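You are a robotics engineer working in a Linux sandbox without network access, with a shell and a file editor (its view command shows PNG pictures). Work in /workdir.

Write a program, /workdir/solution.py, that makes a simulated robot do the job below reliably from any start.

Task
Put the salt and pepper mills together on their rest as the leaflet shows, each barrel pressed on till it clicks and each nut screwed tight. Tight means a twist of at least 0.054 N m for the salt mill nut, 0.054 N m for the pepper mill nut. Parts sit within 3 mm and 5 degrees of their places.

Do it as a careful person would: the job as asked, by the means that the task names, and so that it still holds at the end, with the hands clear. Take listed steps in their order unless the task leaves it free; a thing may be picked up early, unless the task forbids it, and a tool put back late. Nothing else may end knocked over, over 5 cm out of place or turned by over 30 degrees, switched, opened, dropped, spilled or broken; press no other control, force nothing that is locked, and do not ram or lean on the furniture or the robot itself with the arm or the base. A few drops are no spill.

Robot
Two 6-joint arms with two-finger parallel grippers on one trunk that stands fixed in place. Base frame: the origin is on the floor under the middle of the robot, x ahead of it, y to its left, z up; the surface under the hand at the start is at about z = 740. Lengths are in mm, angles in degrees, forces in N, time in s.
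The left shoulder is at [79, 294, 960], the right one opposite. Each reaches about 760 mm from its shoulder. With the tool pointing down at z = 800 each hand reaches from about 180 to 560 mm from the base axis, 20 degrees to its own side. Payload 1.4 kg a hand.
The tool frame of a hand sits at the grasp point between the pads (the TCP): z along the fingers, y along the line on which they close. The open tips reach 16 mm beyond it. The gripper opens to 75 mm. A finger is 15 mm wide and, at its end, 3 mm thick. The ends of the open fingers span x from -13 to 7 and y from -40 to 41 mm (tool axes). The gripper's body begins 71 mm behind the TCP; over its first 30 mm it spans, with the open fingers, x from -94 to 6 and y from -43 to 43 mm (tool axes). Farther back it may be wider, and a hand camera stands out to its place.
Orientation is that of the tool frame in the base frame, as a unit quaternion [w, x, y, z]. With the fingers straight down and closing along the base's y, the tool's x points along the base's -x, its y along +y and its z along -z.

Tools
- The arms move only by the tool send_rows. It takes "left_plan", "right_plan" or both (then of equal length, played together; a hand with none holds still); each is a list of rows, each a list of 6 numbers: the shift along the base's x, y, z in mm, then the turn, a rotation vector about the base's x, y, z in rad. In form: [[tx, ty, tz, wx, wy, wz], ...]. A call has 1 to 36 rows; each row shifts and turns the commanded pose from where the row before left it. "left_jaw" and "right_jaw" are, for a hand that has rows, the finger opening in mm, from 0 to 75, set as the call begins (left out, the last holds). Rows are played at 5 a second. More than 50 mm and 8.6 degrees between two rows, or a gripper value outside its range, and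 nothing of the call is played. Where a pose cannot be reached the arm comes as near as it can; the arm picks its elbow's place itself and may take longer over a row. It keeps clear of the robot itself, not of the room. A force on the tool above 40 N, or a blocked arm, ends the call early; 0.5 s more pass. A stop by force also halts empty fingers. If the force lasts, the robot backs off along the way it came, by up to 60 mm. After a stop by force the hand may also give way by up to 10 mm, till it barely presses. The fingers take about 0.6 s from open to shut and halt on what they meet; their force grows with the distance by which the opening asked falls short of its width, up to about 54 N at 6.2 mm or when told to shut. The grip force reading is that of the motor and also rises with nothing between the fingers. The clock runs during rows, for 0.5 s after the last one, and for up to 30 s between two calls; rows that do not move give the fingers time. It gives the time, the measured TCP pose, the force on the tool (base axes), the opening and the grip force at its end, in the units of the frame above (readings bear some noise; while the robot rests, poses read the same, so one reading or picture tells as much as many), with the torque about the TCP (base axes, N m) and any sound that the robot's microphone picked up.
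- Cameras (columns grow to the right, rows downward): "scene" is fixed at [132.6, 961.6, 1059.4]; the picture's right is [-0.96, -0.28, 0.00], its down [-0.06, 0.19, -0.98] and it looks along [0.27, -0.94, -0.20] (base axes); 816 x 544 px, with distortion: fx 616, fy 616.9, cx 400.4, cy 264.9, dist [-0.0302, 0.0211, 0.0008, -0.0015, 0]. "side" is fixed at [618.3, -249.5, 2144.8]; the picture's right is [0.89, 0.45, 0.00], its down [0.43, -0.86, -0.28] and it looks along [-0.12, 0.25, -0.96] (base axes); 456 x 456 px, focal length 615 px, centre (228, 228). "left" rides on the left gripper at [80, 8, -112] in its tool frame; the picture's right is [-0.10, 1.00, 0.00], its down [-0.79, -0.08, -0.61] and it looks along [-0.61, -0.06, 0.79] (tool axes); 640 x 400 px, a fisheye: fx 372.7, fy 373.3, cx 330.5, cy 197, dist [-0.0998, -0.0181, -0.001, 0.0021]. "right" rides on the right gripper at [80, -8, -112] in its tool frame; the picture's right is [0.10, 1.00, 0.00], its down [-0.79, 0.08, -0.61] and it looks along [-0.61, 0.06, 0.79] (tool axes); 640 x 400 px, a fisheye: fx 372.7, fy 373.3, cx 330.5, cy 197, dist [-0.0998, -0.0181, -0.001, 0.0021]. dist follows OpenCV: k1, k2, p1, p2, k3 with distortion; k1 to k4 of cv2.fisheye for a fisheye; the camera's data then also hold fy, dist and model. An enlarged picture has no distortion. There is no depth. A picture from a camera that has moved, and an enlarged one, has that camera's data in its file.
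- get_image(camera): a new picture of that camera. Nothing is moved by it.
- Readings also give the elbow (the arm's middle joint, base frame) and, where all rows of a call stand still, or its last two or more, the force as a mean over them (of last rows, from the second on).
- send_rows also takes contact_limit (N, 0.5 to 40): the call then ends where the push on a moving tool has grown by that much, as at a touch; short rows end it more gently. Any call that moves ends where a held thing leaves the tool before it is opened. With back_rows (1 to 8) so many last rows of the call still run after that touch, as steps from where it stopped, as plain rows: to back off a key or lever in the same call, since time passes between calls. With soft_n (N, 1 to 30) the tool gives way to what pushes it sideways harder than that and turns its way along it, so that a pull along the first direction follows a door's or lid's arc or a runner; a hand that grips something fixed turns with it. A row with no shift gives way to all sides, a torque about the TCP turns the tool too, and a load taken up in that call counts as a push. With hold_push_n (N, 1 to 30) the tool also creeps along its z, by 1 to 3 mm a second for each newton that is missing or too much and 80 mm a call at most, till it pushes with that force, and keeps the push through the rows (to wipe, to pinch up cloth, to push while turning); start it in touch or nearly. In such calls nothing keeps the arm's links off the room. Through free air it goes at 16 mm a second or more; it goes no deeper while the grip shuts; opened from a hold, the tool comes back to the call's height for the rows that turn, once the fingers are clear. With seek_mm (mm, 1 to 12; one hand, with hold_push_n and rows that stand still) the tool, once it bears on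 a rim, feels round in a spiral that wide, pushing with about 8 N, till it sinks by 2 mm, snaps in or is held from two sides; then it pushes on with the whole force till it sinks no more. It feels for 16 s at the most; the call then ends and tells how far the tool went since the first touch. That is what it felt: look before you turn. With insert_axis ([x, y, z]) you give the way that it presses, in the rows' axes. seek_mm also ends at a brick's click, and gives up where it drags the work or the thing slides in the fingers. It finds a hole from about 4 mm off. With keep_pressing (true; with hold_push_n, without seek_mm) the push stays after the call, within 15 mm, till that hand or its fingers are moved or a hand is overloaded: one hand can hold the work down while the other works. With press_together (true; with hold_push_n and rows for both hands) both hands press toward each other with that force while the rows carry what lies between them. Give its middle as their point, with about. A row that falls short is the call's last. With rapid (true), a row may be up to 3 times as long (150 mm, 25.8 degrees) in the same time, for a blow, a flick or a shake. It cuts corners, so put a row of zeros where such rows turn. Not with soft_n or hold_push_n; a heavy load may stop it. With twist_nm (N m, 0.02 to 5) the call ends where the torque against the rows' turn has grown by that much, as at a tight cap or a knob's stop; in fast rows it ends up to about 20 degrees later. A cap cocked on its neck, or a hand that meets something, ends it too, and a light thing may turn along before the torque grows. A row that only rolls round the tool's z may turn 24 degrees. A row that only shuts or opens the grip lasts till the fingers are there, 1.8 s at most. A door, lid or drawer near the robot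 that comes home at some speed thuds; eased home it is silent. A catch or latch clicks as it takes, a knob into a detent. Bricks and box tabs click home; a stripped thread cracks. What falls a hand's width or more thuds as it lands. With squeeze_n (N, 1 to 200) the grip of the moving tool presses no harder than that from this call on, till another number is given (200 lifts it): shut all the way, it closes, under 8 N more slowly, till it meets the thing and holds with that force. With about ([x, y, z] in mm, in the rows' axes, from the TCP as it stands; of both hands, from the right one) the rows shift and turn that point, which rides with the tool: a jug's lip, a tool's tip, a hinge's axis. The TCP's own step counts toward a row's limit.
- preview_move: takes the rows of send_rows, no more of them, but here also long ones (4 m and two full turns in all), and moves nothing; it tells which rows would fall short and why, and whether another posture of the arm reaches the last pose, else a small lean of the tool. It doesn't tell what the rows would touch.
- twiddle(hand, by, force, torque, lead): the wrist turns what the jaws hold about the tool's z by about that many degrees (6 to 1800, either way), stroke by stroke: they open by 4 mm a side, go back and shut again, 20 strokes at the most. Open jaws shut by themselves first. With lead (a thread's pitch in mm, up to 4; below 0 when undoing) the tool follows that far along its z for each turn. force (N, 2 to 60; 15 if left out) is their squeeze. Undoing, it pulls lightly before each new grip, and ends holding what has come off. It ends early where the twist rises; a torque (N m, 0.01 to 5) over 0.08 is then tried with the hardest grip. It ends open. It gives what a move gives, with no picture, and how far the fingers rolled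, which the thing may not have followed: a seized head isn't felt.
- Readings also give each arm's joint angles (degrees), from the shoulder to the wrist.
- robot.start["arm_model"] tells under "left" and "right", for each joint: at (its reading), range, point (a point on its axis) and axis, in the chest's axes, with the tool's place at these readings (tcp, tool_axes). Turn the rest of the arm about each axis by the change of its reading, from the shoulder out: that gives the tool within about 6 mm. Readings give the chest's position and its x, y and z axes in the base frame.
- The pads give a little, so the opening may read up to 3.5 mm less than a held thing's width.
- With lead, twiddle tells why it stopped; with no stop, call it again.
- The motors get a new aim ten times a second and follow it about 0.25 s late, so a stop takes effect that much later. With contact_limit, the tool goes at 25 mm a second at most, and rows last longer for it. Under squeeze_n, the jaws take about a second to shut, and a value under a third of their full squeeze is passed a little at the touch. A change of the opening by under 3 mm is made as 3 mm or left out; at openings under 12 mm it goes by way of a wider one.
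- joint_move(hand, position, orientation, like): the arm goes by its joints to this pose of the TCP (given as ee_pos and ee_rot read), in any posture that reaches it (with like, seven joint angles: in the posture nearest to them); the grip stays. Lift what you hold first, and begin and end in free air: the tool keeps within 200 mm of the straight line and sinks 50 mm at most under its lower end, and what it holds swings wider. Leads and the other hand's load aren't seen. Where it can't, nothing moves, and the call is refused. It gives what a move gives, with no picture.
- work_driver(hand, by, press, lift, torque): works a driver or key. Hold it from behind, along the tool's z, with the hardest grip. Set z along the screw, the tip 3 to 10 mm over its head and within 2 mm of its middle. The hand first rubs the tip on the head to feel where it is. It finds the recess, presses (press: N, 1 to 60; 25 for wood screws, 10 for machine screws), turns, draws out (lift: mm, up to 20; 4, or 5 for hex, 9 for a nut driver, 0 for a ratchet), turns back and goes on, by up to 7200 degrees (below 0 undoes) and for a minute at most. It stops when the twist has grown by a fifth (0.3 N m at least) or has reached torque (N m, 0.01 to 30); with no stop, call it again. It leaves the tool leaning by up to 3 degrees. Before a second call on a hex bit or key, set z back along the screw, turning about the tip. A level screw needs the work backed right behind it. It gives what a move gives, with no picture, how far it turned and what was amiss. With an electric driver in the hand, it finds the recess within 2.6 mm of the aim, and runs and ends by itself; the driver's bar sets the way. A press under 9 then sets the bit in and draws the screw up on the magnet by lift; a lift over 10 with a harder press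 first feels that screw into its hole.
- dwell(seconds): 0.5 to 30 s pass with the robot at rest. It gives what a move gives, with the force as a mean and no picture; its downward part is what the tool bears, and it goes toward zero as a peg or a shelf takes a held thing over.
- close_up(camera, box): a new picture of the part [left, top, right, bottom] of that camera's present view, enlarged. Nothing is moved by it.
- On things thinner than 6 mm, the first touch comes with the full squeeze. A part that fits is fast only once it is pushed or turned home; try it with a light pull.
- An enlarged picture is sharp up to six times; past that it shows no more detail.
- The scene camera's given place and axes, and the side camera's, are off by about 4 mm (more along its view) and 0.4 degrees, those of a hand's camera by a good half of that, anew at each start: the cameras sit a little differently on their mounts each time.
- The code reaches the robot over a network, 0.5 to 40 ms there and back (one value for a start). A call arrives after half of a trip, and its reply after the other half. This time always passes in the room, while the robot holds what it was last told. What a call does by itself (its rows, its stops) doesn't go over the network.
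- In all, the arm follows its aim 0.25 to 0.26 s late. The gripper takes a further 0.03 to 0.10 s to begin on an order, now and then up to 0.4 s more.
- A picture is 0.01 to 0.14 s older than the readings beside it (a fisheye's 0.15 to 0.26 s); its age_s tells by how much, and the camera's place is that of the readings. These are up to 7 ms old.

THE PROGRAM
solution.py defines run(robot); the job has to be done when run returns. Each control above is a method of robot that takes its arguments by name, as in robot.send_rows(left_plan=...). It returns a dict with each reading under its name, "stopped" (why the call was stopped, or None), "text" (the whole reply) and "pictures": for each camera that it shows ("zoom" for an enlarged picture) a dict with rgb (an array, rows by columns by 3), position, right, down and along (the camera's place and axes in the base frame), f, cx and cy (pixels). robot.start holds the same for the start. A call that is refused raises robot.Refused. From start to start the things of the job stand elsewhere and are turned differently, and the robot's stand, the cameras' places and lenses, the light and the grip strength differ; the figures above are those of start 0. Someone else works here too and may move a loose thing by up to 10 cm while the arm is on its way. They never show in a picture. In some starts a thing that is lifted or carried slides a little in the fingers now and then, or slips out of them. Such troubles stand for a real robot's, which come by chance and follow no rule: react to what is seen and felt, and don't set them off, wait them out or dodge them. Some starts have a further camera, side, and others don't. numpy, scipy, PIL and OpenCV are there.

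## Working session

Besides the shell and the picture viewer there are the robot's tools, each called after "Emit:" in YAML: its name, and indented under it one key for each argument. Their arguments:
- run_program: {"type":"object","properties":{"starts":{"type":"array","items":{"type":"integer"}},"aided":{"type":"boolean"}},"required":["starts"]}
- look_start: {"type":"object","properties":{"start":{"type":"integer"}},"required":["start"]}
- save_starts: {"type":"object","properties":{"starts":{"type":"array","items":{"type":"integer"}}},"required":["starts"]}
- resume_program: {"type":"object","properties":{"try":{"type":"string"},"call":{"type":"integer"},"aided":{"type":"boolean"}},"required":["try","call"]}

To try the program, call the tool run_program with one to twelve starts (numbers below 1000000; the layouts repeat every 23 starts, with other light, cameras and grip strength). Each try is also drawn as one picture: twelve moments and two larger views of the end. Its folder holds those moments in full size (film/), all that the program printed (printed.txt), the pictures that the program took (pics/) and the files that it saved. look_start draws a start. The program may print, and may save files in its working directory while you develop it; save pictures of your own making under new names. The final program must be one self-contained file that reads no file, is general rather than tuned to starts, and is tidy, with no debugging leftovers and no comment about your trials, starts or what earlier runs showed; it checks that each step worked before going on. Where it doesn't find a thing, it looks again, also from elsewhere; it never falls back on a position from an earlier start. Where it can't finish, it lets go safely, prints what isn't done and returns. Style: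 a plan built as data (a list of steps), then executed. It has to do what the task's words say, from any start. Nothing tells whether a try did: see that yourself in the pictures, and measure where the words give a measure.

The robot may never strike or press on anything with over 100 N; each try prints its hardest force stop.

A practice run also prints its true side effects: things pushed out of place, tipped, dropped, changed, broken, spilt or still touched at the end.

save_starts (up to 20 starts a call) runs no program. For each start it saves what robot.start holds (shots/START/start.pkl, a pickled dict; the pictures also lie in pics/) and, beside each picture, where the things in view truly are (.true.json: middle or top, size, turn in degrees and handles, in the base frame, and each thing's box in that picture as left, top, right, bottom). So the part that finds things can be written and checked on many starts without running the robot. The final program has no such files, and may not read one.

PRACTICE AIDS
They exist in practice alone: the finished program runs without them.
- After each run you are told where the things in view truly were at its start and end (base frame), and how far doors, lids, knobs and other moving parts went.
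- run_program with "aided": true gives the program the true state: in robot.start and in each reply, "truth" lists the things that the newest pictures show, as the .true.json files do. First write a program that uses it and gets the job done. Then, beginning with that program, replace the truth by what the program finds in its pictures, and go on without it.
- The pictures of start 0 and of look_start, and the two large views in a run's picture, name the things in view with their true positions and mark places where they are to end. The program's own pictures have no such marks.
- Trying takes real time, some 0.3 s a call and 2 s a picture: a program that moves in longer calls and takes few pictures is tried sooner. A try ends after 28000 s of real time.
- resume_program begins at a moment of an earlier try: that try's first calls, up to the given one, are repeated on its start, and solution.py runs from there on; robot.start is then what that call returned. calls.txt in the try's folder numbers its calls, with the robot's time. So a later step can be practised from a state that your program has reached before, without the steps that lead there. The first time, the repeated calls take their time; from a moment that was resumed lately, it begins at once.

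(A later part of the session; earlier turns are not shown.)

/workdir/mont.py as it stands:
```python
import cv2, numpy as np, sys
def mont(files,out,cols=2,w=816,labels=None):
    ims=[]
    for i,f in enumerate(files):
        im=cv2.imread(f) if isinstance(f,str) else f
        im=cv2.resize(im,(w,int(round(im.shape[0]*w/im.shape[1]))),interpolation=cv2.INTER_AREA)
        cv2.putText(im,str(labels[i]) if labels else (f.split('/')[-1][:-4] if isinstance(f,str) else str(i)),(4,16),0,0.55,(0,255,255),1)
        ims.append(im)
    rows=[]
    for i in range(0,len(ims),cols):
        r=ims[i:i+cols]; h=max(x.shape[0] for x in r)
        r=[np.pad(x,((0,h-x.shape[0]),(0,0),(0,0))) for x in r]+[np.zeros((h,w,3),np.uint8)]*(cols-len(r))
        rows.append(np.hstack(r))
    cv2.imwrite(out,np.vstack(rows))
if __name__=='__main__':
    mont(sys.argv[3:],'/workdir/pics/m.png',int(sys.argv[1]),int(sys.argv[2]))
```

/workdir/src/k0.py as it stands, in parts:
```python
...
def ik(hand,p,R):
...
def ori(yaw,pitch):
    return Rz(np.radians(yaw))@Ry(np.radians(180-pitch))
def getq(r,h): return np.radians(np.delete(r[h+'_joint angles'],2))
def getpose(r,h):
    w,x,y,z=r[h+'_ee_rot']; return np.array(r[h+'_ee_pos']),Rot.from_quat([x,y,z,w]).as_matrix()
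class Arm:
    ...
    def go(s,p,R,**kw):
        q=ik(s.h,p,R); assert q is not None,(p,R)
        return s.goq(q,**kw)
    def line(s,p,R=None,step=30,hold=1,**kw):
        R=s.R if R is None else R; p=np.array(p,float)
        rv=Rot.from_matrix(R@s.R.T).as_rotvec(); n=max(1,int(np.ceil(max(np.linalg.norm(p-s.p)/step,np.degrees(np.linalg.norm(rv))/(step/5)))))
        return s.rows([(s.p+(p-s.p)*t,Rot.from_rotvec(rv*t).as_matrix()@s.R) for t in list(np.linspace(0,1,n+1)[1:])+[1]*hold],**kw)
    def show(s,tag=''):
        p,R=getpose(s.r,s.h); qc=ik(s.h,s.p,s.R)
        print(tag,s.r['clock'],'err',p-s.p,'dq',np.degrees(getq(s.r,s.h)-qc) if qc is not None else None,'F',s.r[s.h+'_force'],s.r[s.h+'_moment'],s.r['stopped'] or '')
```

Emit:
run_program:
  starts: [0]

```text
start 0: the program ran to its end; ended at 60 s after 62 calls; force stops 0; side effects: none; picture: runs/005_start0/film.png
truly, at the start (base frame, mm): mill rest middle [354.0, 15.0, 750.0], turned -165.0 degrees; salt mill foot middle [583.0, -258.0, 754.0], turned -120.0 degrees; salt mill shaft middle [590.0, -157.0, 828.0], turned -90.0 degrees; salt burr ring middle [470.0, 184.0, 751.0], turned 86.0 degrees; spacer sleeve middle [567.0, -7.0, 751.0], turned 97.0 degrees; guide collar middle [751.0, -186.0, 749.0], turned 84.0 degrees; salt mill head middle [519.0, 86.0, 758.0], turned 162.0 degrees; pepper mill foot middle [566.0, 411.0, 754.0], turned -169.0 degrees; pepper mill shaft middle [589.0, -93.0, 828.0], turned -65.0 degrees; pepper burr ring middle [722.0, -90.0, 751.0], turned 174.0 degrees; spacer sleeve middle [620.0, 149.0, 751.0], turned -43.0 degrees; guide collar middle [600.0, 79.0, 749.0], turned -129.0 degrees; pepper mill head middle [248.0, 246.0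, 758.0], turned 40.0 degrees; salt mill barrel middle [510.0, 293.0, 766.0], turned -31.0 degrees; salt mill nut middle [377.0, -98.0, 749.0], turned -57.0 degrees; pepper mill barrel middle [457.0, -206.0, 766.0], turned -91.0 degrees
truly, at the end (base frame, mm): mill rest middle [354.0, 15.0, 750.0], turned -165.0 degrees; salt mill foot middle [583.0, -258.0, 754.0], turned -120.0 degrees; salt mill shaft middle [590.0, -157.0, 828.0], turned -90.0 degrees; salt burr ring middle [470.0, 184.0, 751.0], turned 86.0 degrees; spacer sleeve middle [567.0, -7.0, 751.0], turned 97.0 degrees; guide collar middle [751.0, -186.0, 749.0], turned 84.0 degrees; salt mill head middle [519.0, 86.0, 758.0], turned 162.0 degrees; pepper mill foot middle [566.0, 411.0, 754.0], turned -169.0 degrees; pepper mill shaft middle [589.0, -93.0, 828.0], turned -65.0 degrees; pepper burr ring middle [722.0, -90.0, 751.0], turned 174.0 degrees; spacer sleeve middle [620.0, 149.0, 751.0], turned -43.0 degrees; guide collar middle [600.0, 79.0, 749.0], turned -129.0 degrees; pepper mill head middle [248.0, 246.0, 758.0], turned 40.0 degrees; salt mill barrel middle [510.0, 293.0, 766.0], turned -31.0 degrees; salt mill nut middle [377.0, -98.0, 749.0], turned -57.0 degrees; pepper mill barrel middle [457.0, -206.0, 766.0], turned -91.0 degrees
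 0.02, 0.01] 
ax1-1 40.3 err [-0.9  1.4 -2.3] dq [ 0.27  0.36  0.03 -0.09  0.34  0.4 ] F [1.1, -0.2, 0.2] [0.0, 0.0, -0.01] 
ax1-1 41.3 err [-0.5  1.1 -1.9] dq [ 0.19  0.37 -0.01 -0.05  0.25  0.29] F [0.1, 0.7, -0.2] [0.03, -0.02, 0.02] 
ax1-1 42.2 err [ 0.1  1.2 -1.8] dq [ 0.21  0.47 -0.15 -0.02  0.26  0.38] F [0.9, 0.9, 0.0] [0.03, 0.01, 0.0] 
ax2+1 43.1 err [-0.4  0.7 -1.3] dq [ 0.21  0.18  0.17 -0.35  0.26  0.28] F [1.1, 0.1, 0.0] [-0.04, -0.02, 0.01] 
ax2+1 44.0 err [-1.   1.1 -2.4] dq [ 0.31  0.19  0.39 -0.38  0.26  0.28] F [-0.7, -0.2, -1.0] [0.0, -0.01, -0.02] 
ax2+1 45.0 err [-0.8  0.6 -3. ] dq [ 0.21  0.29  0.42 -0.51  0.26  0.28] F [-1.0, 0.1, -0.4] [-0.05, 0.01, -0.03] 
ax2+1 45.9 err [-1.3  0.4 -3.2] dq [ 0.21  0.2   0.44 -0.44  0.26  0.28] F [0.1, -0.2, -0.5] [0.05, 0.0, -0.02] 
ax2+1 46.8 err [-1.1  0.4 -3.5] dq [ 0.21  0.3   0.47 -0.47  0.26  0.28] F [0.2, 0.5, -0.5] [-0.01, 0.01, -0.01] 
ax2+1 47.7 err [-1.3  0.4 -4.4] dq [ 0.21  0.4   0.5  -0.5   0.26  0.28] F [-0.3, -0.7, -0.4] [-0.01, -0.01, 0.0] 
ax2+1 48.7 err [-1.6  0.1 -4.9] dq [ 0.11  0.4   0.64 -0.53  0.26  0.28] F [0.1, 0.7, 0.2] [0.02, -0.01, -0.03] 
ax2-1 49.6 err [-1.6  0.3 -3.5] dq [ 0.11  0.3   0.4  -0.2   0.26  0.28] F [0.6, 0.3, -0.9] [0.02, -0.01, -0.01] 
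ax2-1 50.5 err [-1.   0.3 -1.8] dq [ 0.11  0.2   0.17 -0.07  0.26  0.28] F [1.0, 0.2, 0.0] [-0.03, 0.02, -0.01] 
ax2-1 51.4 err [-1.2  0.1 -1. ] dq [0.11 0.1  0.04 0.16 0.26 0.28] F [-0.1, 1.4, 0.6] [-0.04, 0.02, -0.01] 
ax2-1 52.4 err [-0.6  0.6  0.8] dq [ 0.11 -0.01 -0.18  0.19  0.26  0.28] F [0.5, 0.9, -0.2] [-0.05, -0.01, -0.03] 
ax2-1 53.3 err [-0.2  0.3  0.9] dq [ 0.11 -0.11 -0.01  0.02  0.16  0.18] F [0.7, -0.1, 0.3] [-0.01, -0.02, -0.03] 
ax2-1 54.2 err [0.5 0.5 2.5] dq [ 0.11 -0.22 -0.13  0.05  0.16  0.18] F [0.4, 1.5, 0.4] [-0.03, 0.0, -0.02] 
ax2-1 55.1 err [-0.3  0.3  2. ] dq [ 0.11 -0.33  0.05 -0.02  0.16  0.18] F [0.3, 0.8, 0.2] [-0.01, 0.01, 0.02] 
ax2-1 56.1 err [0.1 0.5 3.2] dq [ 0.11 -0.34 -0.07  0.21  0.16  0.18] F [0.4, 0.3, 0.4] [-0.02, -0.01, 0.0] 
ax2-1 57.0 err [-0.2  0.3  2.5] dq [ 0.11 -0.35 -0.09  0.14  0.16  0.18] F [0.0, -0.5, 0.6] [-0.01, 0.0, 0.04] 
ax2-1 57.9 err [0.1 0.5 2.8] dq [ 0.11 -0.36 -0.01  0.07  0.16  0.18] F [0.2, -0.3, 0.3] [0.0, 0.01, 0.0] 
ax2-1 58.8 err [-0.4  0.3  2.9] dq [ 0.11 -0.48  0.08  0.1   0.16  0.18] F [-0.2, 0.3, 0.6] [0.01, 0.04, 0.03] 
ax2-1 59.8 err [-0.2  0.6  2.8] dq [ 0.11 -0.4   0.07  0.03  0.16  0.18] F [1.7, 1.2, 0.8] [0.0, 0.02, 0.02] 
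26.42172408103943
```

```bash
cd /workdir; head -75 runs/005_start0/printed.txt | cut -c1-130; ls runs/005_start0 runs/005_start0/pics
```

```text
clock: 0.9
left_ee_pos: [336.9, 206.4, 961.0]
left_ee_rot: [0.0, 0.0, 1.0, -0.004]
left_force: [-0.2, -0.7, 0.3]
left_mean force: [-0.05, 0.03, -0.06]
left_moment: [0.0, -0.01, 0.0]
left_opening: 75.1
left_grip_force: 0.1
left_joint angles: [16.1, 13.5, 0.0, 93.7, 72.6, 89.6, 16.1]
left_elbow: [139.1, 277.1, 1217.1]
right_ee_pos: [304.4, -136.4, 960.5]
right_ee_rot: [-0.002, -0.001, 1.0, 0.0]
right_force: [-1.0, 0.0, 0.1]
right_mean force: [0.09, 0.18, -0.15]
right_moment: [0.01, 0.02, 0.02]
right_opening: 75.1
right_grip_force: 0.1
right_joint angles: [29.6, 13.3, 0.0, 94.2, 72.7, 89.9, 29.4]
right_elbow: [130.0, -259.9, 1217.0]
right joints allow a turn about the tool's z of: [90.0, -150.0]
chest position: [-0.2, 0.1, 959.9]
chest axes: [[1.0, 0.0, 0.0], [0.0, 1.0, 0.0], [0.0, 0.0, 1.0]] dict_keys(['stopped', 'text', 'clock', 'left_ee_pos', 'left_ee_rot
 0.9 err [0. 0. 0.] dq [ 0.08  0.    0.08 -0.08  0.01 -0.01] F [-1.0, 0.0, 0.1] [0.01, 0.02, 0.02] 
go 3.1 err [-1.1  2.   4.2] dq [ 0.24 -0.61 -0.06  0.27  0.02  0.39] F [0.5, 0.0, 0.3] [0.01, 0.02, -0.03] 
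1.134591817855835
hold 4.4 err [-1.2  2.1  4.2] dq [ 0.34 -0.61 -0.06  0.27  0.02  0.39] F [0.7, 0.2, -0.6] [0.02, -0.02, -0.04] 
hold 5.7 err [-1.2  2.   4.2] dq [ 0.34 -0.61 -0.06  0.27  0.02  0.39] F [-0.1, -0.7, 0.3] [-0.04, 0.04, -0.01] 
hold 7.0 err [-1.3  2.   4.1] dq [ 0.34 -0.61 -0.06  0.27  0.02  0.39] F [-0.7, -0.2, -0.4] [0.01, 0.0, 0.01] 
ax0+1 8.0 err [-2.4  1.3  1.5] dq [ 0.32 -0.5   0.22  0.17  0.06  0.46] F [0.0, -0.4, -0.3] [0.04, -0.02, 0.0] 
ax0+1 8.9 err [-2.8  1.   1. ] dq [ 0.3  -0.49  0.4   0.08  0.1   0.34] F [-0.4, -1.0, 0.2] [-0.01, 0.0, -0.05] 
ax0+1 9.8 err [-3.8  1.3  0.2] dq [ 0.38 -0.47  0.59 -0.02  0.14  0.41] F [-1.4, 0.5, -0.2] [0.01, 0.02, 0.0] 
ax0+1 10.7 err [-2.5  0.9  0.4] dq [ 0.26 -0.46  0.57 -0.12  0.18  0.38] F [-0.7, 0.2, 1.0] [0.02, 0.01, -0.05] 
ax0+1 11.7 err [-1.5  0.3  1.4] dq [ 0.15 -0.55  0.46 -0.21  0.12  0.25] F [-1.5, 0.7, -0.1] [0.0, -0.03, -0.01] 
ax0+1 12.6 err [-1.7  0.3  0.9] dq [ 0.13 -0.54  0.55 -0.32  0.16  0.32] F [-1.0, 0.3, 0.4] [-0.01, 0.01, -0.02] 
ax0+1 13.5 err [-2.2  1.1  0.8] dq [ 0.3  -0.53  0.65 -0.42  0.2   0.38] F [-0.1, 0.1, -0.9] [-0.01, -0.01, -0.03] 
ax0-1 14.4 err [-0.7  0.6  0.8] dq [ 0.13 -0.24  0.25 -0.22  0.16  0.22] F [-0.3, 0.0, 0.6] [0.01, 0.01, 0.02] 
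ax0-1 15.4 err [0.6 0.8 0.6] dq [ 0.05  0.05 -0.04 -0.21  0.12  0.15] F [-0.3, 0.8, -0.4] [0.03, -0.01, -0.01] 
ax0-1 16.3 err [ 0.6  0.4 -0.8] dq [ 0.06  0.24 -0.13 -0.12  0.08  0.18] F [0.9, 0.7, 0.2] [-0.04, 0.04, 0.03] 
ax0-1 17.2 err [ 0.6  0.5 -1.4] dq [ 0.08  0.43 -0.21 -0.02  0.14  0.11] F [0.4, 0.0, 0.2] [-0.03, -0.01, 0.0] 
ax0-1 18.1 err [ 0.  -0.3 -2.4] dq [ 0.    0.41  0.   -0.12  0.    0.04] F [1.1, 1.0, 0.1] [-0.04, -0.01, -0.01] 
ax0-1 19.1 err [ 0.5  0.  -1.5] dq [ 0.02  0.4  -0.18 -0.03  0.06 -0.04] F [0.5, 0.3, -0.1] [0.05, 0.0, 0.0] 
ax0-1 20.0 err [ 1.3 -0.2 -1.8] dq [-0.06  0.59 -0.36  0.07  0.02 -0.11] F [1.1, 0.2, 0.5] [0.03, 0.01, 0.02] 
ax0-1 20.9 err [ 0.3  0.1 -1.7] dq [-0.05  0.48 -0.24  0.06 -0.02 -0.08] F [1.3, 0.5, 0.0] [-0.02, -0.02, 0.05] 
ax0-1 21.8 err [ 1.  -0.4 -1.4] dq [-0.13  0.46 -0.32  0.15 -0.07 -0.15] F [0.8, 0.8, -0.1] [0.0, 0.02, 0.01] 
ax0-1 22.8 err [ 0.6 -1.  -1.3] dq [-0.22  0.35 -0.19  0.14 -0.11 -0.23] F [0.7, -0.2, -0.4] [0.02, 0.05, 0.01] 
ax0-1 23.7 err [-0.6 -0.3 -2.3] dq [-0.1   0.33  0.14 -0.08 -0.15 -0.1 ] F [1.2, 0.3, 0.0] [0.01, -0.03, 0.03] 
ax0-1 24.6 err [-1.  -0.6 -1.9] dq [-0.09  0.22  0.16 -0.09 -0.19 -0.17] F [1.0, -0.6, 0.4] [0.01, 0.01, 0.02] 
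ax1+1 25.5 err [-1.5 -0.6 -2. ] dq [-0.01  0.11  0.31 -0.13 -0.2  -0.06] F [0.7, -0.4, 0.1] [0.04, -0.03, 0.05] 
ax1+1 26.5 err [-1.5 -0.8 -1.9] dq [-0.02 -0.01  0.36 -0.07 -0.21 -0.15] F [-0.5, -0.1, 0.1] [0.0, 0.0, -0.01] 
ax1+1 27.4 err [-2.2 -0.8 -1.8] dq [-0.04 -0.13  0.52 -0.11 -0.22 -0.04] F [0.1, -0.3, 0.0] [-0.01, 0.01, -0.02] 
ax1+1 28.3 err [-0.9 -0.3  0.2] dq [-0.06 -0.24  0.37 -0.15 -0.23 -0.03] F [-0.9, -0.1, 0.7] [0.02, -0.01, 0.01] 
ax1+1 29.2 err [-1.4 -0.3  0.2] dq [-0.07 -0.36  0.53 -0.19 -0.14 -0.01] F [0.6, -0.3, -0.4] [-0.01, 0.03, 0.01] 
ax1+1 30.2 err [-0.6 -0.6  0.3] dq [-0.09 -0.28  0.38 -0.23 -0.14 -0.1 ] F [-0.4, -0.3, -0.2] [0.01, 0.01, 0.03] 
ax1+1 31.1 err [-1.4 -1.1  0. ] dq [-0.1  -0.3   0.54 -0.28 -0.15 -0.09] F [-1.3, -0.6, -0.5] [-0.03, -0.02, 0.01] 
ax1-1 32.0 err [-1.  -0.6 -0.1] dq [-0.09 -0.18  0.38 -0.23 -0.04 -0.  ] F [-1.4, 0.3, 0.6] [0.0, 0.01, -0.01] 
ax1-1 32.9 err [-0.8  0.4 -0.1] dq [ 0.13 -0.06  0.23 -0.19  0.06  0.19] F [-0.3, 0.5, 0.2] [0.02, 0.03, -0.02] 
ax1-1 33.9 err [-0.4  1.2 -0.2] dq [ 0.14  0.06  0.07 -0.15  0.07  0.27] F [0.5, 0.3, 0.1] [0.0, 0.0, -0.02] 
ax1-1 34.8 err [ 0.2  1.6 -0.3] dq [ 0.26  0.17 -0.08 -0.11  0.18  0.36] F [0.6, 0.8, -0.8] [-0.01, -0.01, -0.01] 
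ax1-1 35.7 err [ 0.1  0.4 -0.8] dq [ 0.08  0.29 -0.04 -0.17  0.19  0.25] F [0.5, 0.7, 0.5] [0.01, 0.02, 0.02] 
ax1-1 36.6 err [-0.3  0.8 -1.7] dq [ 0.19  0.31  0.01 -0.13  0.3   0.34] F [0.3, 0.5, -0.6] [0.02, 0.01, 0.0] 
ax1-1 37.6 err [-1.   0.5 -2.4] dq [ 0.21  0.22  0.16 -0.19  0.31  0.33] F [-0.3, 0.8, 0.4] [0.01, -0.01, -0.01] 
ax1-1 38.5 err [-0.9  1.6 -2.3] dq [ 0.33  0.33  0.02 -0.16  0.42  0.51] F [0.6, 1.0, -0.2] [0.01, -0.03, 0.0] 
ax1-1 39.4 err [-1.3  1.1 -2.2] dq [ 0.25  0.25  0.17 -0.12  0.33  0.4 ] F [0.3, 0.6, -0.4] [-0.01, 0.02, 0.01] 
ax1-1 40.3 err [-0.9  1.4 -2.3] dq [ 0.27  0.36  0.03 -0.09  0.34  0.4 ] F [1.1, -0.2, 0.2] [0.0, 0.0, -0.01] 
ax1-1 41.3 err [-0.5  1.1 -1.9] dq [ 0.19  0.37 -0.01 -0.05  0.25  0.29] F [0.1, 0.7, -0.2] [0.03, -0.02, 0.02] 
ax1-1 42.2 err [ 0.1  1.2 -1.8] dq [ 0.21  0.47 -0.15 -0.02  0.26  0.38] F [0.9, 0.9, 0.0] [0.03, 0.01, 0.0] 
ax2+1 43.1 err [-0.4  0.7 -1.3] dq [ 0.21  0.18  0.17 -0.35  0.26  0.28] F [1.1, 0.1, 0.0] [-0.04, -0.02, 0.01] 
ax2+1 44.0 err [-1.   1.1 -2.4] dq [ 0.31  0.19  0.39 -0.38  0.26  0.28] F [-0.7, -0.2, -1.0] [0.0, -0.01, -0.02] 
ax2+1 45.0 err [-0.8  0.6 -3. ] dq [ 0.21  0.29  0.42 -0.51  0.26  0.28] F [-1.0, 0.1, -0.4] [-0.05, 0.01, -0.03] 
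ax2+1 45.9 err [-1.3  0.4 -3.2] dq [ 0.21  0.2   0.44 -0.44  0.26  0.28] F [0.1, -0.2, -0.5] [0.05, 0.0, -0.02] 
ax2+1 46.8 err [-1.1  0.4 -3.5] dq [ 0.21  0.3   0.47 -0.47  0.26  0.28] F [0.2, 0.5, -0.5] [-0.01, 0.01, -0.01] 
ax2+1 47.7 err [-1.3  0.4 -4.4] dq [ 0.21  0.4   0.5  -0.5   0.26  0.28] F [-0.3, -0.7, -0.4] [-0.01, -0.01, 0.0] 
ax2+1 48.7 err [-1.6  0.1 -4.9] dq [ 0.11  0.4   0.64 -0.53  0.26  0.28] F [0.1, 0.7, 0.2] [0.02, -0.01, -0.03] 
ax2-1 49.6 err [-1.6  0.3 -3.5] dq [ 0.11  0.3   0.4  -0.2   0.26  0.28] F [0.6, 0.3, -0.9] [0.02, -0.01, -0.01] 
ax2-1 50.5 err [-1.   0.3 -1.8] dq [ 0.11  0.2   0.17 -0.07  0.26  0.28] F [1.0, 0.2, 0.0] [-0.03, 0.02, -0.01] 
runs/005_start0:
calls.txt
film
film.png
log.pkl
pics
printed.txt
solution.py

runs/005_start0/pics:
000_left.json
000_left.png
000_right.json
000_right.png
000_scene.json
000_scene.png
000_side.json
000_side.png
```

```bash
cd /workdir; cat >> src/k0.py <<'E'
def project(c,P):
    Rc=np.array([c['right'],c['down'],c['along']]); X=(np.atleast_2d(P)-c['position'])@Rc.T
    x=X[:,:2]/X[:,2:]; m=c.get('model')
    if m=='fisheye':
        r=np.hypot(X[:,0],X[:,1])+1e-9; t=np.arctan2(r,X[:,2]); k=c['dist']
        x=X[:,:2]*(t*(1+k[0]*t**2+k[1]*t**4+k[2]*t**6+k[3]*t**8)/r)[:,None]
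    elif m=='radial':
        k=c['dist']; r2=(x**2).sum(1); g=1+k[0]*r2+k[1]*r2**2+k[4]*r2**3; a,b=x.T
        x=np.c_[a*g+2*k[2]*a*b+k[3]*(r2+2*a*a),b*g+k[2]*(r2+2*b*b)+2*k[3]*a*b]
    return x*[c['f'],c.get('fy',c['f'])]+[c['cx'],c['cy']]
def viewpose(h,target,dist,pitch,dyaw=0,off=(0,0)):
    b=np.array([60,-300 if h=='right' else 300]); yaw=np.degrees(np.arctan2(target[1]-b[1],target[0]-b[0]))+dyaw
    R=ori(yaw,pitch); al=np.array([-0.61,0.06 if h=='right' else -0.06,0.79]); cp=np.array([80,-8 if h=='right' else 8,-112])
    return np.array(target)-R@(cp+al*dist+[off[0],off[1],0]),R
E
cat > e2.py <<'E'
def run(robot):
    log=[]; arms={h:Arm(robot,h,log) for h in ('left','right')}; shots=[]; f=open('log.txt','w')
    def shot(h,tag,P,half):
        A=arms[h]
        c=robot.get_image(camera=h)['pictures'][h]; shots.append(dict(tag=tag,h=h,q=getq(A.r,h),pose=getpose(A.r,h),pic=c))
        if P is None: return
        u=project(c,P)[0]; u=np.clip(u,[half,half],[640-half,400-half])
        z=robot.close_up(camera=h,box=[int(u[0]-half),int(u[1]-half),int(u[0]+half),int(u[1]+half)])['pictures']['zoom']
        shots.append(dict(tag=tag+'_z',h=h,q=getq(A.r,h),pose=getpose(A.r,h),pic=z))
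    T={t['name']:np.array(t['centre']) for t in robot.start['truth']}
    arms['right'].go([300,-400,1000],ori(0,0))
    for h,names in (('left',['pepper mill foot','salt burr ring','pepper mill head','salt mill head','salt mill barrel','guide collar','spacer sleeve','mill rest']),('right',['salt mill foot','pepper burr ring','mill rest','pepper mill barrel'])):
        A=arms[h]
        for n in names:
            for pitch,dist in ((-25,230),(20,230)):
                for dp in (0,10,20,30):
                    p,R=viewpose(h,T[n],dist+(80 if 'rest' in n else 0),pitch+dp)
                    if ik(h,p,R) is not None: break
                else: print('no',n,file=f); continue
                A.go(p,R,hold=2); shot(h,n+f'_{pitch+dp}',T[n],75 if 'rest' not in n and 'barrel' not in n else 140)
        A.go([300,400 if h=='left' else -400,1000],ori(0,0))
    pickle.dump((log,shots),open('log.pkl','wb'))
E
cat src/k0.py e2.py > solution.py
```

```text
(no output)
```

Emit:
run_program:
  starts: [1]
  aided: true

```text
start 1: the program ran to its end; ended at 62 s after 72 calls; force stops 0; side effects: none; picture: runs/006_start1/film.png
truly, at the start (base frame, mm): mill rest middle [537.0, 13.0, 750.0], turned -90.0 degrees; salt mill foot middle [354.0, -88.0, 754.0], turned 96.0 degrees; salt mill shaft middle [694.0, -93.0, 828.0], turned -82.0 degrees; salt burr ring middle [495.0, 266.0, 751.0], turned 22.0 degrees; spacer sleeve middle [399.0, 72.0, 751.0], turned -153.0 degrees; guide collar middle [434.0, -140.0, 749.0], turned 168.0 degrees; salt mill head middle [569.0, 255.0, 758.0], turned 171.0 degrees; pepper mill foot middle [358.0, 263.0, 754.0], turned -64.0 degrees; pepper mill shaft middle [685.0, -30.0, 828.0], turned -57.0 degrees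; pepper burr ring middle [300.0, 14.0, 751.0], turned 72.0 degrees; spacer sleeve middle [451.0, 105.0, 751.0], turned -169.0 degrees; guide collar middle [422.0, 429.0, 749.0], turned 180.0 degrees; pepper mill head middle [452.0, 184.0, 758.0], turned 2.0 degrees; salt mill barrel middle [671.0, 353.0, 766.0], turned 42.0 degrees; salt mill nut middle [752.0, -172.0, 749.0], turned -174.0 degrees; pepper mill barrel middle [617.0, -223.0, 766.0], turned 110.0 degrees
truly, at the end (base frame, mm): mill rest middle [537.0, 13.0, 750.0], turned -90.0 degrees; salt mill foot middle [354.0, -88.0, 754.0], turned 96.0 degrees; salt mill shaft middle [694.0, -93.0, 828.0], turned -82.0 degrees; salt burr ring middle [495.0, 266.0, 751.0], turned 22.0 degrees; spacer sleeve middle [399.0, 72.0, 751.0], turned -153.0 degrees; guide collar middle [434.0, -140.0, 749.0], turned 168.0 degrees; salt mill head middle [569.0, 255.0, 758.0], turned 171.0 degrees; pepper mill foot middle [358.0, 263.0, 754.0], turned -64.0 degrees; pepper mill shaft middle [685.0, -30.0, 828.0], turned -57.0 degrees; pepper burr ring middle [300.0, 14.0, 751.0], turned 72.0 degrees; spacer sleeve middle [451.0, 105.0, 751.0], turned -169.0 degrees; guide collar middle [422.0, 429.0, 749.0], turned 180.0 degrees; pepper mill head middle [452.0, 184.0, 758.0], turned 2.0 degrees; salt mill barrel middle [671.0, 353.0, 766.0], turned 42.0 degrees; salt mill nut middle [752.0, -172.0, 749.0], turned -174.0 degrees; pepper mill barrel middle [617.0, -223.0, 766.0], turned 110.0 degrees
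```

```bash
cd /workdir; python3 - <<'E'
import pickle,cv2
from mont import mont
log,shots=pickle.load(open('runs/006_start1/log.pkl','rb'))
Z=[s for s in shots if s['tag'].endswith('_z')]
mont([s['pic']['rgb'][...,::-1].copy() for s in Z],'pics/m.png',6,320,[s['tag'] for s in Z])
print(Z[0]['pic']['rgb'].shape,Z[0]['pic']['f'])
E
```

```text
(640, 640, 3) 1530.5
```

View /workdir/pics/m.png

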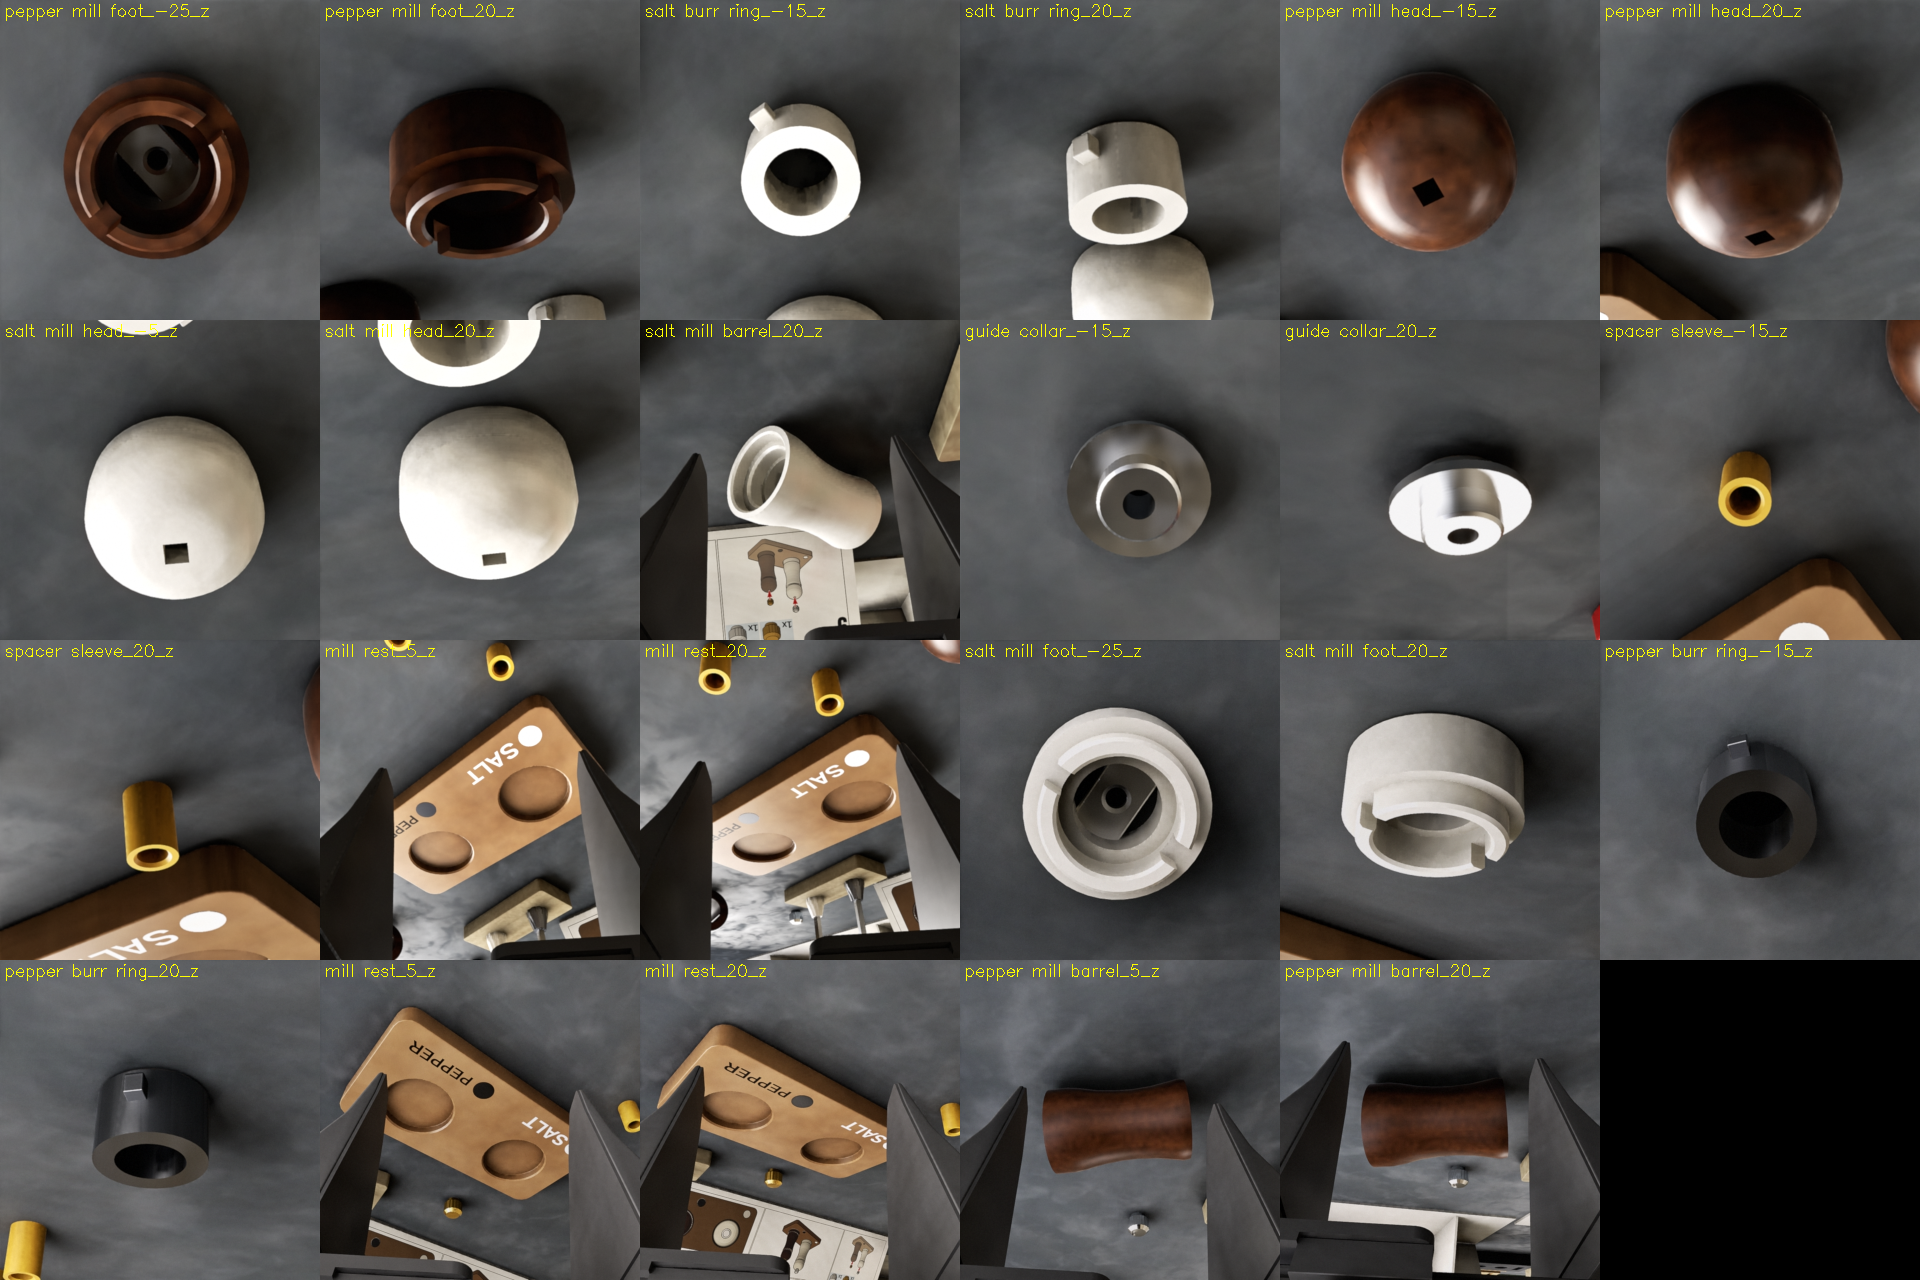

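```bash
cd /workdir; cat > e3.py <<'E'
def run(robot):
    log=[]; arms={h:Arm(robot,h,log) for h in ('left','right')}; shots=[]; f=open('log.txt','w')
    def shot(h,tag,P,half,full=True):
        A=arms[h]
        c=robot.get_image(camera=h)['pictures'][h]
        rd=log[-1]['r']
        shots.append(dict(tag=tag,h=h,r=rd,pic=c))
        if P is None: return
        u=project(c,P)[0]; u=np.clip(u,[half,half],[640-half,400-half])
        z=robot.close_up(camera=h,box=[int(u[0]-half),int(u[1]-half),int(u[0]+half),int(u[1]+half)])['pictures']['zoom']
        shots.append(dict(tag=tag+'_z',h=h,r=rd,pic=z))
    T=[(t['name'],np.array(t['centre']),t['yaw']) for t in robot.start['truth']]
    def near(x,y): return min(T,key=lambda t:np.hypot(t[1][0]-x,t[1][1]-y))
    def settle(A,p):
        for k in range(2):
            e=p-getpose(A.r,A.h)[0]; A.line(A.p+e)
    for h,items in (('right',[(373,-240,14,5),(369,-337,14,5),(355,-30,16,5),(484,-282,14,5),(458,-217,16,5),(580,-152,0,45)]),('left',[(334,210,14,5),(537,277,0,0)])):
        A=arms[h]; o='left' if h=='right' else 'right'; B=arms[o]; sg=1 if h=='left' else -1
        for x,y,dz,pitch in items:
            n,c,yw=near(x,y)
            yaw=np.degrees(np.arctan2(y-300*sg,x-60))
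            g=c.copy(); 
            if dz: g[2]=740+dz+10
            if 'barrel' in n: yaw=yw; g[2]=770
            R=ori(yaw,pitch)
            B.go([330,-330*sg,1000],ori(0,30))
            A.go(g-R[:,2]*70+[0,0,40 if 'barrel' not in n else 0],R,**{h+'_jaw':75})
            A.line(g-R[:,2]*45); A.line(g,step=10); settle(A,g); A.show(n); shot(h,n+'_open',g,110)
            A.line(A.p,hold=6,squeeze_n=20,**{h+'_jaw':0}); print(n,A.r[h+'_opening'],A.r[h+'_grip_force'],file=f)
            pg=A.p.copy()
            A.line(A.p+[0,0,40],step=10); shot(h,n+'_held',getpose(A.r,h)[0],110)
            S=np.array([450,0,1000.]); RS=ori(-38*sg,pitch if 'barrel' not in n else 60)
            A.go(S,RS)
            for bp,d in ((52,230),(88,230)):
                P=S+[0,0,-10 if 'shaft' not in n else -60]
                p,RB=viewpose(o,P,d,bp); 
                if ik(o,p,RB) is None: print('no',bp,file=f); continue
                B.go(p,RB,hold=2); shot(o,n+f'_o{bp}',P,70 if 'barrel' not in n else 110)
                if bp==52 and 'shaft' in n: shot(o,n+'_top',S+[0,0,60],50)
            Rt=Rot.from_rotvec(np.radians(40)*np.array([-sg*np.cos(np.radians(38)),np.sin(np.radians(38)),0])*1).as_matrix()@RS
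            if ik(h,S,Rt) is not None and 'shaft' not in n:
                A.go(S,Rt,hold=2); shot(o,n+'_under',S,70 if 'barrel' not in n else 110)
            B.go([330,-330*sg,1000],ori(0,30))
            A.go(pg+[0,0,40],R); A.line(pg,step=8); A.line(A.p,hold=4,**{h+'_jaw':75}); A.line(g-R[:,2]*70+[0,0,40 if 'barrel' not in n else 0])
    pickle.dump((log,shots),open('log.pkl','wb'))
E
cat src/k0.py e3.py > solution.py
```

```text
(no output)
```

Emit:
run_program:
  starts: [2]
  aided: true

```text
start 2: the program crashed; ended at 17 s after 12 calls; force stops 0; side effects: none; picture: runs/007_start2/film.png
truly, at the start (base frame, mm): mill rest middle [486.0, 69.0, 750.0], turned -95.0 degrees; salt mill foot middle [608.0, 194.0, 754.0], turned 148.0 degrees; salt mill shaft middle [580.0, -152.0, 828.0], turned -60.0 degrees; salt burr ring middle [406.0, 298.0, 751.0], turned -157.0 degrees; spacer sleeve middle [645.0, -40.0, 751.0], turned 158.0 degrees; guide collar middle [373.0, -240.0, 749.0], turned 9.0 degrees; salt mill head middle [355.0, -30.0, 758.0], turned -55.0 degrees; pepper mill foot middle [334.0, 210.0, 754.0], turned 97.0 degrees; pepper mill shaft middle [547.0, -97.0, 828.0], turned -35.0 degrees; pepper burr ring middle [369.0, -337.0, 751.0], turned 27.0 degrees; spacer sleeve middle [458.0, -217.0, 751.0], turned -26.0 degrees; guide collar middle [625.0, 317.0, 749.0], turned -64.0 degrees; pepper mill head middle [548.0, 350.0, 758.0], turned 5.0 degrees; salt mill barrel middle [537.0, 277.0, 766.0], turned -1.0 degrees; salt mill nut middle [484.0, -282.0, 749.0], turned 173.0 degrees; pepper mill barrel middle [655.0, -283.0, 766.0], turned -20.0 degrees
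truly, at the end (base frame, mm): mill rest middle [486.0, 69.0, 750.0], turned -95.0 degrees; salt mill foot middle [608.0, 194.0, 754.0], turned 148.0 degrees; salt mill shaft middle [580.0, -152.0, 828.0], turned -60.0 degrees; salt burr ring middle [406.0, 298.0, 751.0], turned -157.0 degrees; spacer sleeve middle [645.0, -40.0, 751.0], turned 158.0 degrees; guide collar middle [430.0, -294.0, 749.0], turned 1.0 degrees; salt mill head middle [355.0, -30.0, 758.0], turned -55.0 degrees; pepper mill foot middle [334.0, 210.0, 754.0], turned 97.0 degrees; pepper mill shaft middle [547.0, -97.0, 828.0], turned -35.0 degrees; pepper burr ring middle [369.0, -337.0, 751.0], turned 27.0 degrees; spacer sleeve middle [458.0, -217.0, 751.0], turned -26.0 degrees; guide collar middle [625.0, 317.0, 749.0], turned -64.0 degrees; pepper mill head middle [548.0, 350.0, 758.0], turned 5.0 degrees; salt mill barrel middle [537.0, 277.0, 766.0], turned -1.0 degrees; salt mill nut middle [484.0, -282.0, 749.0], turned 173.0 degrees; pepper mill barrel middle [655.0, -283.0, 766.0], turned -20.0 degrees
guide collar 8.8 err [1.5 0.  1.2] dq [ 0.06 -0.01 -0.32  0.23  0.31  0.31] F [0.6, -0.4, 0.4] [-0.01, 0.01, -0.02] 
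Traceback (most recent call last):
  File "solution.py", line 106, in run
    A.go(S,RS)
    ~~~~^^^^^^
  File "solution.py", line 51, in go
    q=ik(s.h,p,R); assert q is not None,(p,R)
                          ^^^^^^^^^^^^^
AssertionError: (array([ 450.,    0., 1000.]), array([[-0.79, -0.62,  0.07],
       [-0.61,  0.79,  0.05],
       [-0.09,  0.  , -1.  ]]))
```

```bash
cd /workdir; python3 - <<'E'
s=open('e3.py').read()
s=s.replace("""            A.go(g-R[:,2]*70+[0,0,40 if 'barrel' not in n else 0],R,**{h+'_jaw':75})
""","""            A.go(g-R[:,2]*70+[0,0,40 if 'barrel' not in n else 0],R,**{h+'_jaw':75})
            A.line(g-R[:,2]*60)
            tr=[t for t in robot.get_image(camera='side')['truth']+robot.get_image(camera=h)['truth'] if t['name']==n and np.linalg.norm(t['centre']-c)<110]
            if tr: g[:2]=min(tr,key=lambda t:np.linalg.norm(t['centre']-c))['centre'][:2]
            A.line(g-R[:,2]*60)
""")
s=s.replace("S=np.array([450,0,1000.]); RS=ori(-38*sg,pitch if 'barrel' not in n else 60)","S=np.array([400,0,960.]); RS=ori(-41*sg,max(pitch,20) if 'barrel' not in n else 60)")
s=s.replace("np.radians(38)","np.radians(41)").replace("A.show(n); ","")
s=s.replace("def run(robot):\n    log=[]; arms={h:Arm(robot,h,log) for h in ('left','right')}; shots=[];","def run(robot):\n    log=[]; shots=[]\n    try: run2(robot,log,shots)\n    finally: pickle.dump((log,shots),open('log.pkl','wb'))\ndef run2(robot,log,shots):\n    arms={h:Arm(robot,h,log) for h in ('left','right')};")
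s=s.replace("A.line(A.p+[0,0,40],step=10)","A.line(A.p+[0,0,40 if 'shaft' not in n else 60],step=10)")
open('e3.py','w').write(s)
E
cat src/k0.py e3.py > solution.py
```

```text
(no output)
```

Emit:
run_program:
  starts: [2]
  aided: true

```text
start 2: the program ran to its end; ended at 283 s after 223 calls; force stops 0; side effects: none; picture: runs/008_start2/film.png
truly, at the start (base frame, mm): mill rest middle [486.0, 69.0, 750.0], turned -95.0 degrees; salt mill foot middle [608.0, 194.0, 754.0], turned 148.0 degrees; salt mill shaft middle [580.0, -152.0, 828.0], turned -60.0 degrees; salt burr ring middle [406.0, 298.0, 751.0], turned -157.0 degrees; spacer sleeve middle [645.0, -40.0, 751.0], turned 158.0 degrees; guide collar middle [373.0, -240.0, 749.0], turned 9.0 degrees; salt mill head middle [355.0, -30.0, 758.0], turned -55.0 degrees; pepper mill foot middle [334.0, 210.0, 754.0], turned 97.0 degrees; pepper mill shaft middle [547.0, -97.0, 828.0], turned -35.0 degrees; pepper burr ring middle [369.0, -337.0, 751.0], turned 27.0 degrees; spacer sleeve middle [458.0, -217.0, 751.0], turned -26.0 degrees; guide collar middle [625.0, 317.0, 749.0], turned -64.0 degrees; pepper mill head middle [548.0, 350.0, 758.0], turned 5.0 degrees; salt mill barrel middle [537.0, 277.0, 766.0], turned -1.0 degrees; salt mill nut middle [484.0, -282.0, 749.0], turned 173.0 degrees; pepper mill barrel middle [655.0, -283.0, 766.0], turned -20.0 degrees
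truly, at the end (base frame, mm): mill rest middle [486.0, 69.0, 750.0], turned -95.0 degrees; salt mill foot middle [608.0, 194.0, 754.0], turned 148.0 degrees; salt mill shaft middle [577.0, -154.0, 828.0], turned -72.0 degrees; salt burr ring middle [406.0, 298.0, 751.0], turned -157.0 degrees; spacer sleeve middle [645.0, -40.0, 751.0], turned 158.0 degrees; guide collar middle [375.0, -238.0, 749.0], turned 16.0 degrees; salt mill head middle [337.0, -15.0, 758.0], turned -44.0 degrees; pepper mill foot middle [332.0, 206.0, 754.0], turned 97.0 degrees; pepper mill shaft middle [547.0, -98.0, 828.0], turned -37.0 degrees; pepper burr ring middle [369.0, -336.0, 751.0], turned 28.0 degrees; spacer sleeve middle [459.0, -216.0, 751.0], turned -30.0 degrees; guide collar middle [625.0, 317.0, 749.0], turned -64.0 degrees; pepper mill head middle [548.0, 350.0, 758.0], turned 5.0 degrees; salt mill barrel middle [540.0, 276.0, 766.0], turned -59.0 degrees; salt mill nut middle [486.0, -281.0, 749.0], turned 177.0 degrees; pepper mill barrel middle [655.0, -283.0, 766.0], turned -20.0 degrees
```

```bash
cd /workdir; cat runs/008_start2/log.txt; python3 - <<'E'
import pickle,cv2
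from mont import mont
log,shots=pickle.load(open('runs/008_start2/log.pkl','rb'))
Z=[s for s in shots if s['tag'].endswith('_z')]
print(len(Z))
mont([s['pic']['rgb'][...,::-1].copy() for s in Z[:25]],'pics/m.png',5,360,[s['tag'] for s in Z])
mont([s['pic']['rgb'][...,::-1].copy() for s in Z[25:]],'pics/m2.png',5,360,[s['tag'] for s in Z[25:]])
E
```

```text
guide collar 39.9 17.0
no 88
pepper burr ring 33.6 16.5
no 88
salt mill head 51.0 17.2
no 88
salt mill nut 19.1 16.4
no 88
spacer sleeve 13.4 16.5
no 88
salt mill shaft 5.5 23.2
no 88
pepper mill foot 52.7 16.8
no 88
salt mill barrel 46.2 16.4
no 88
32
```

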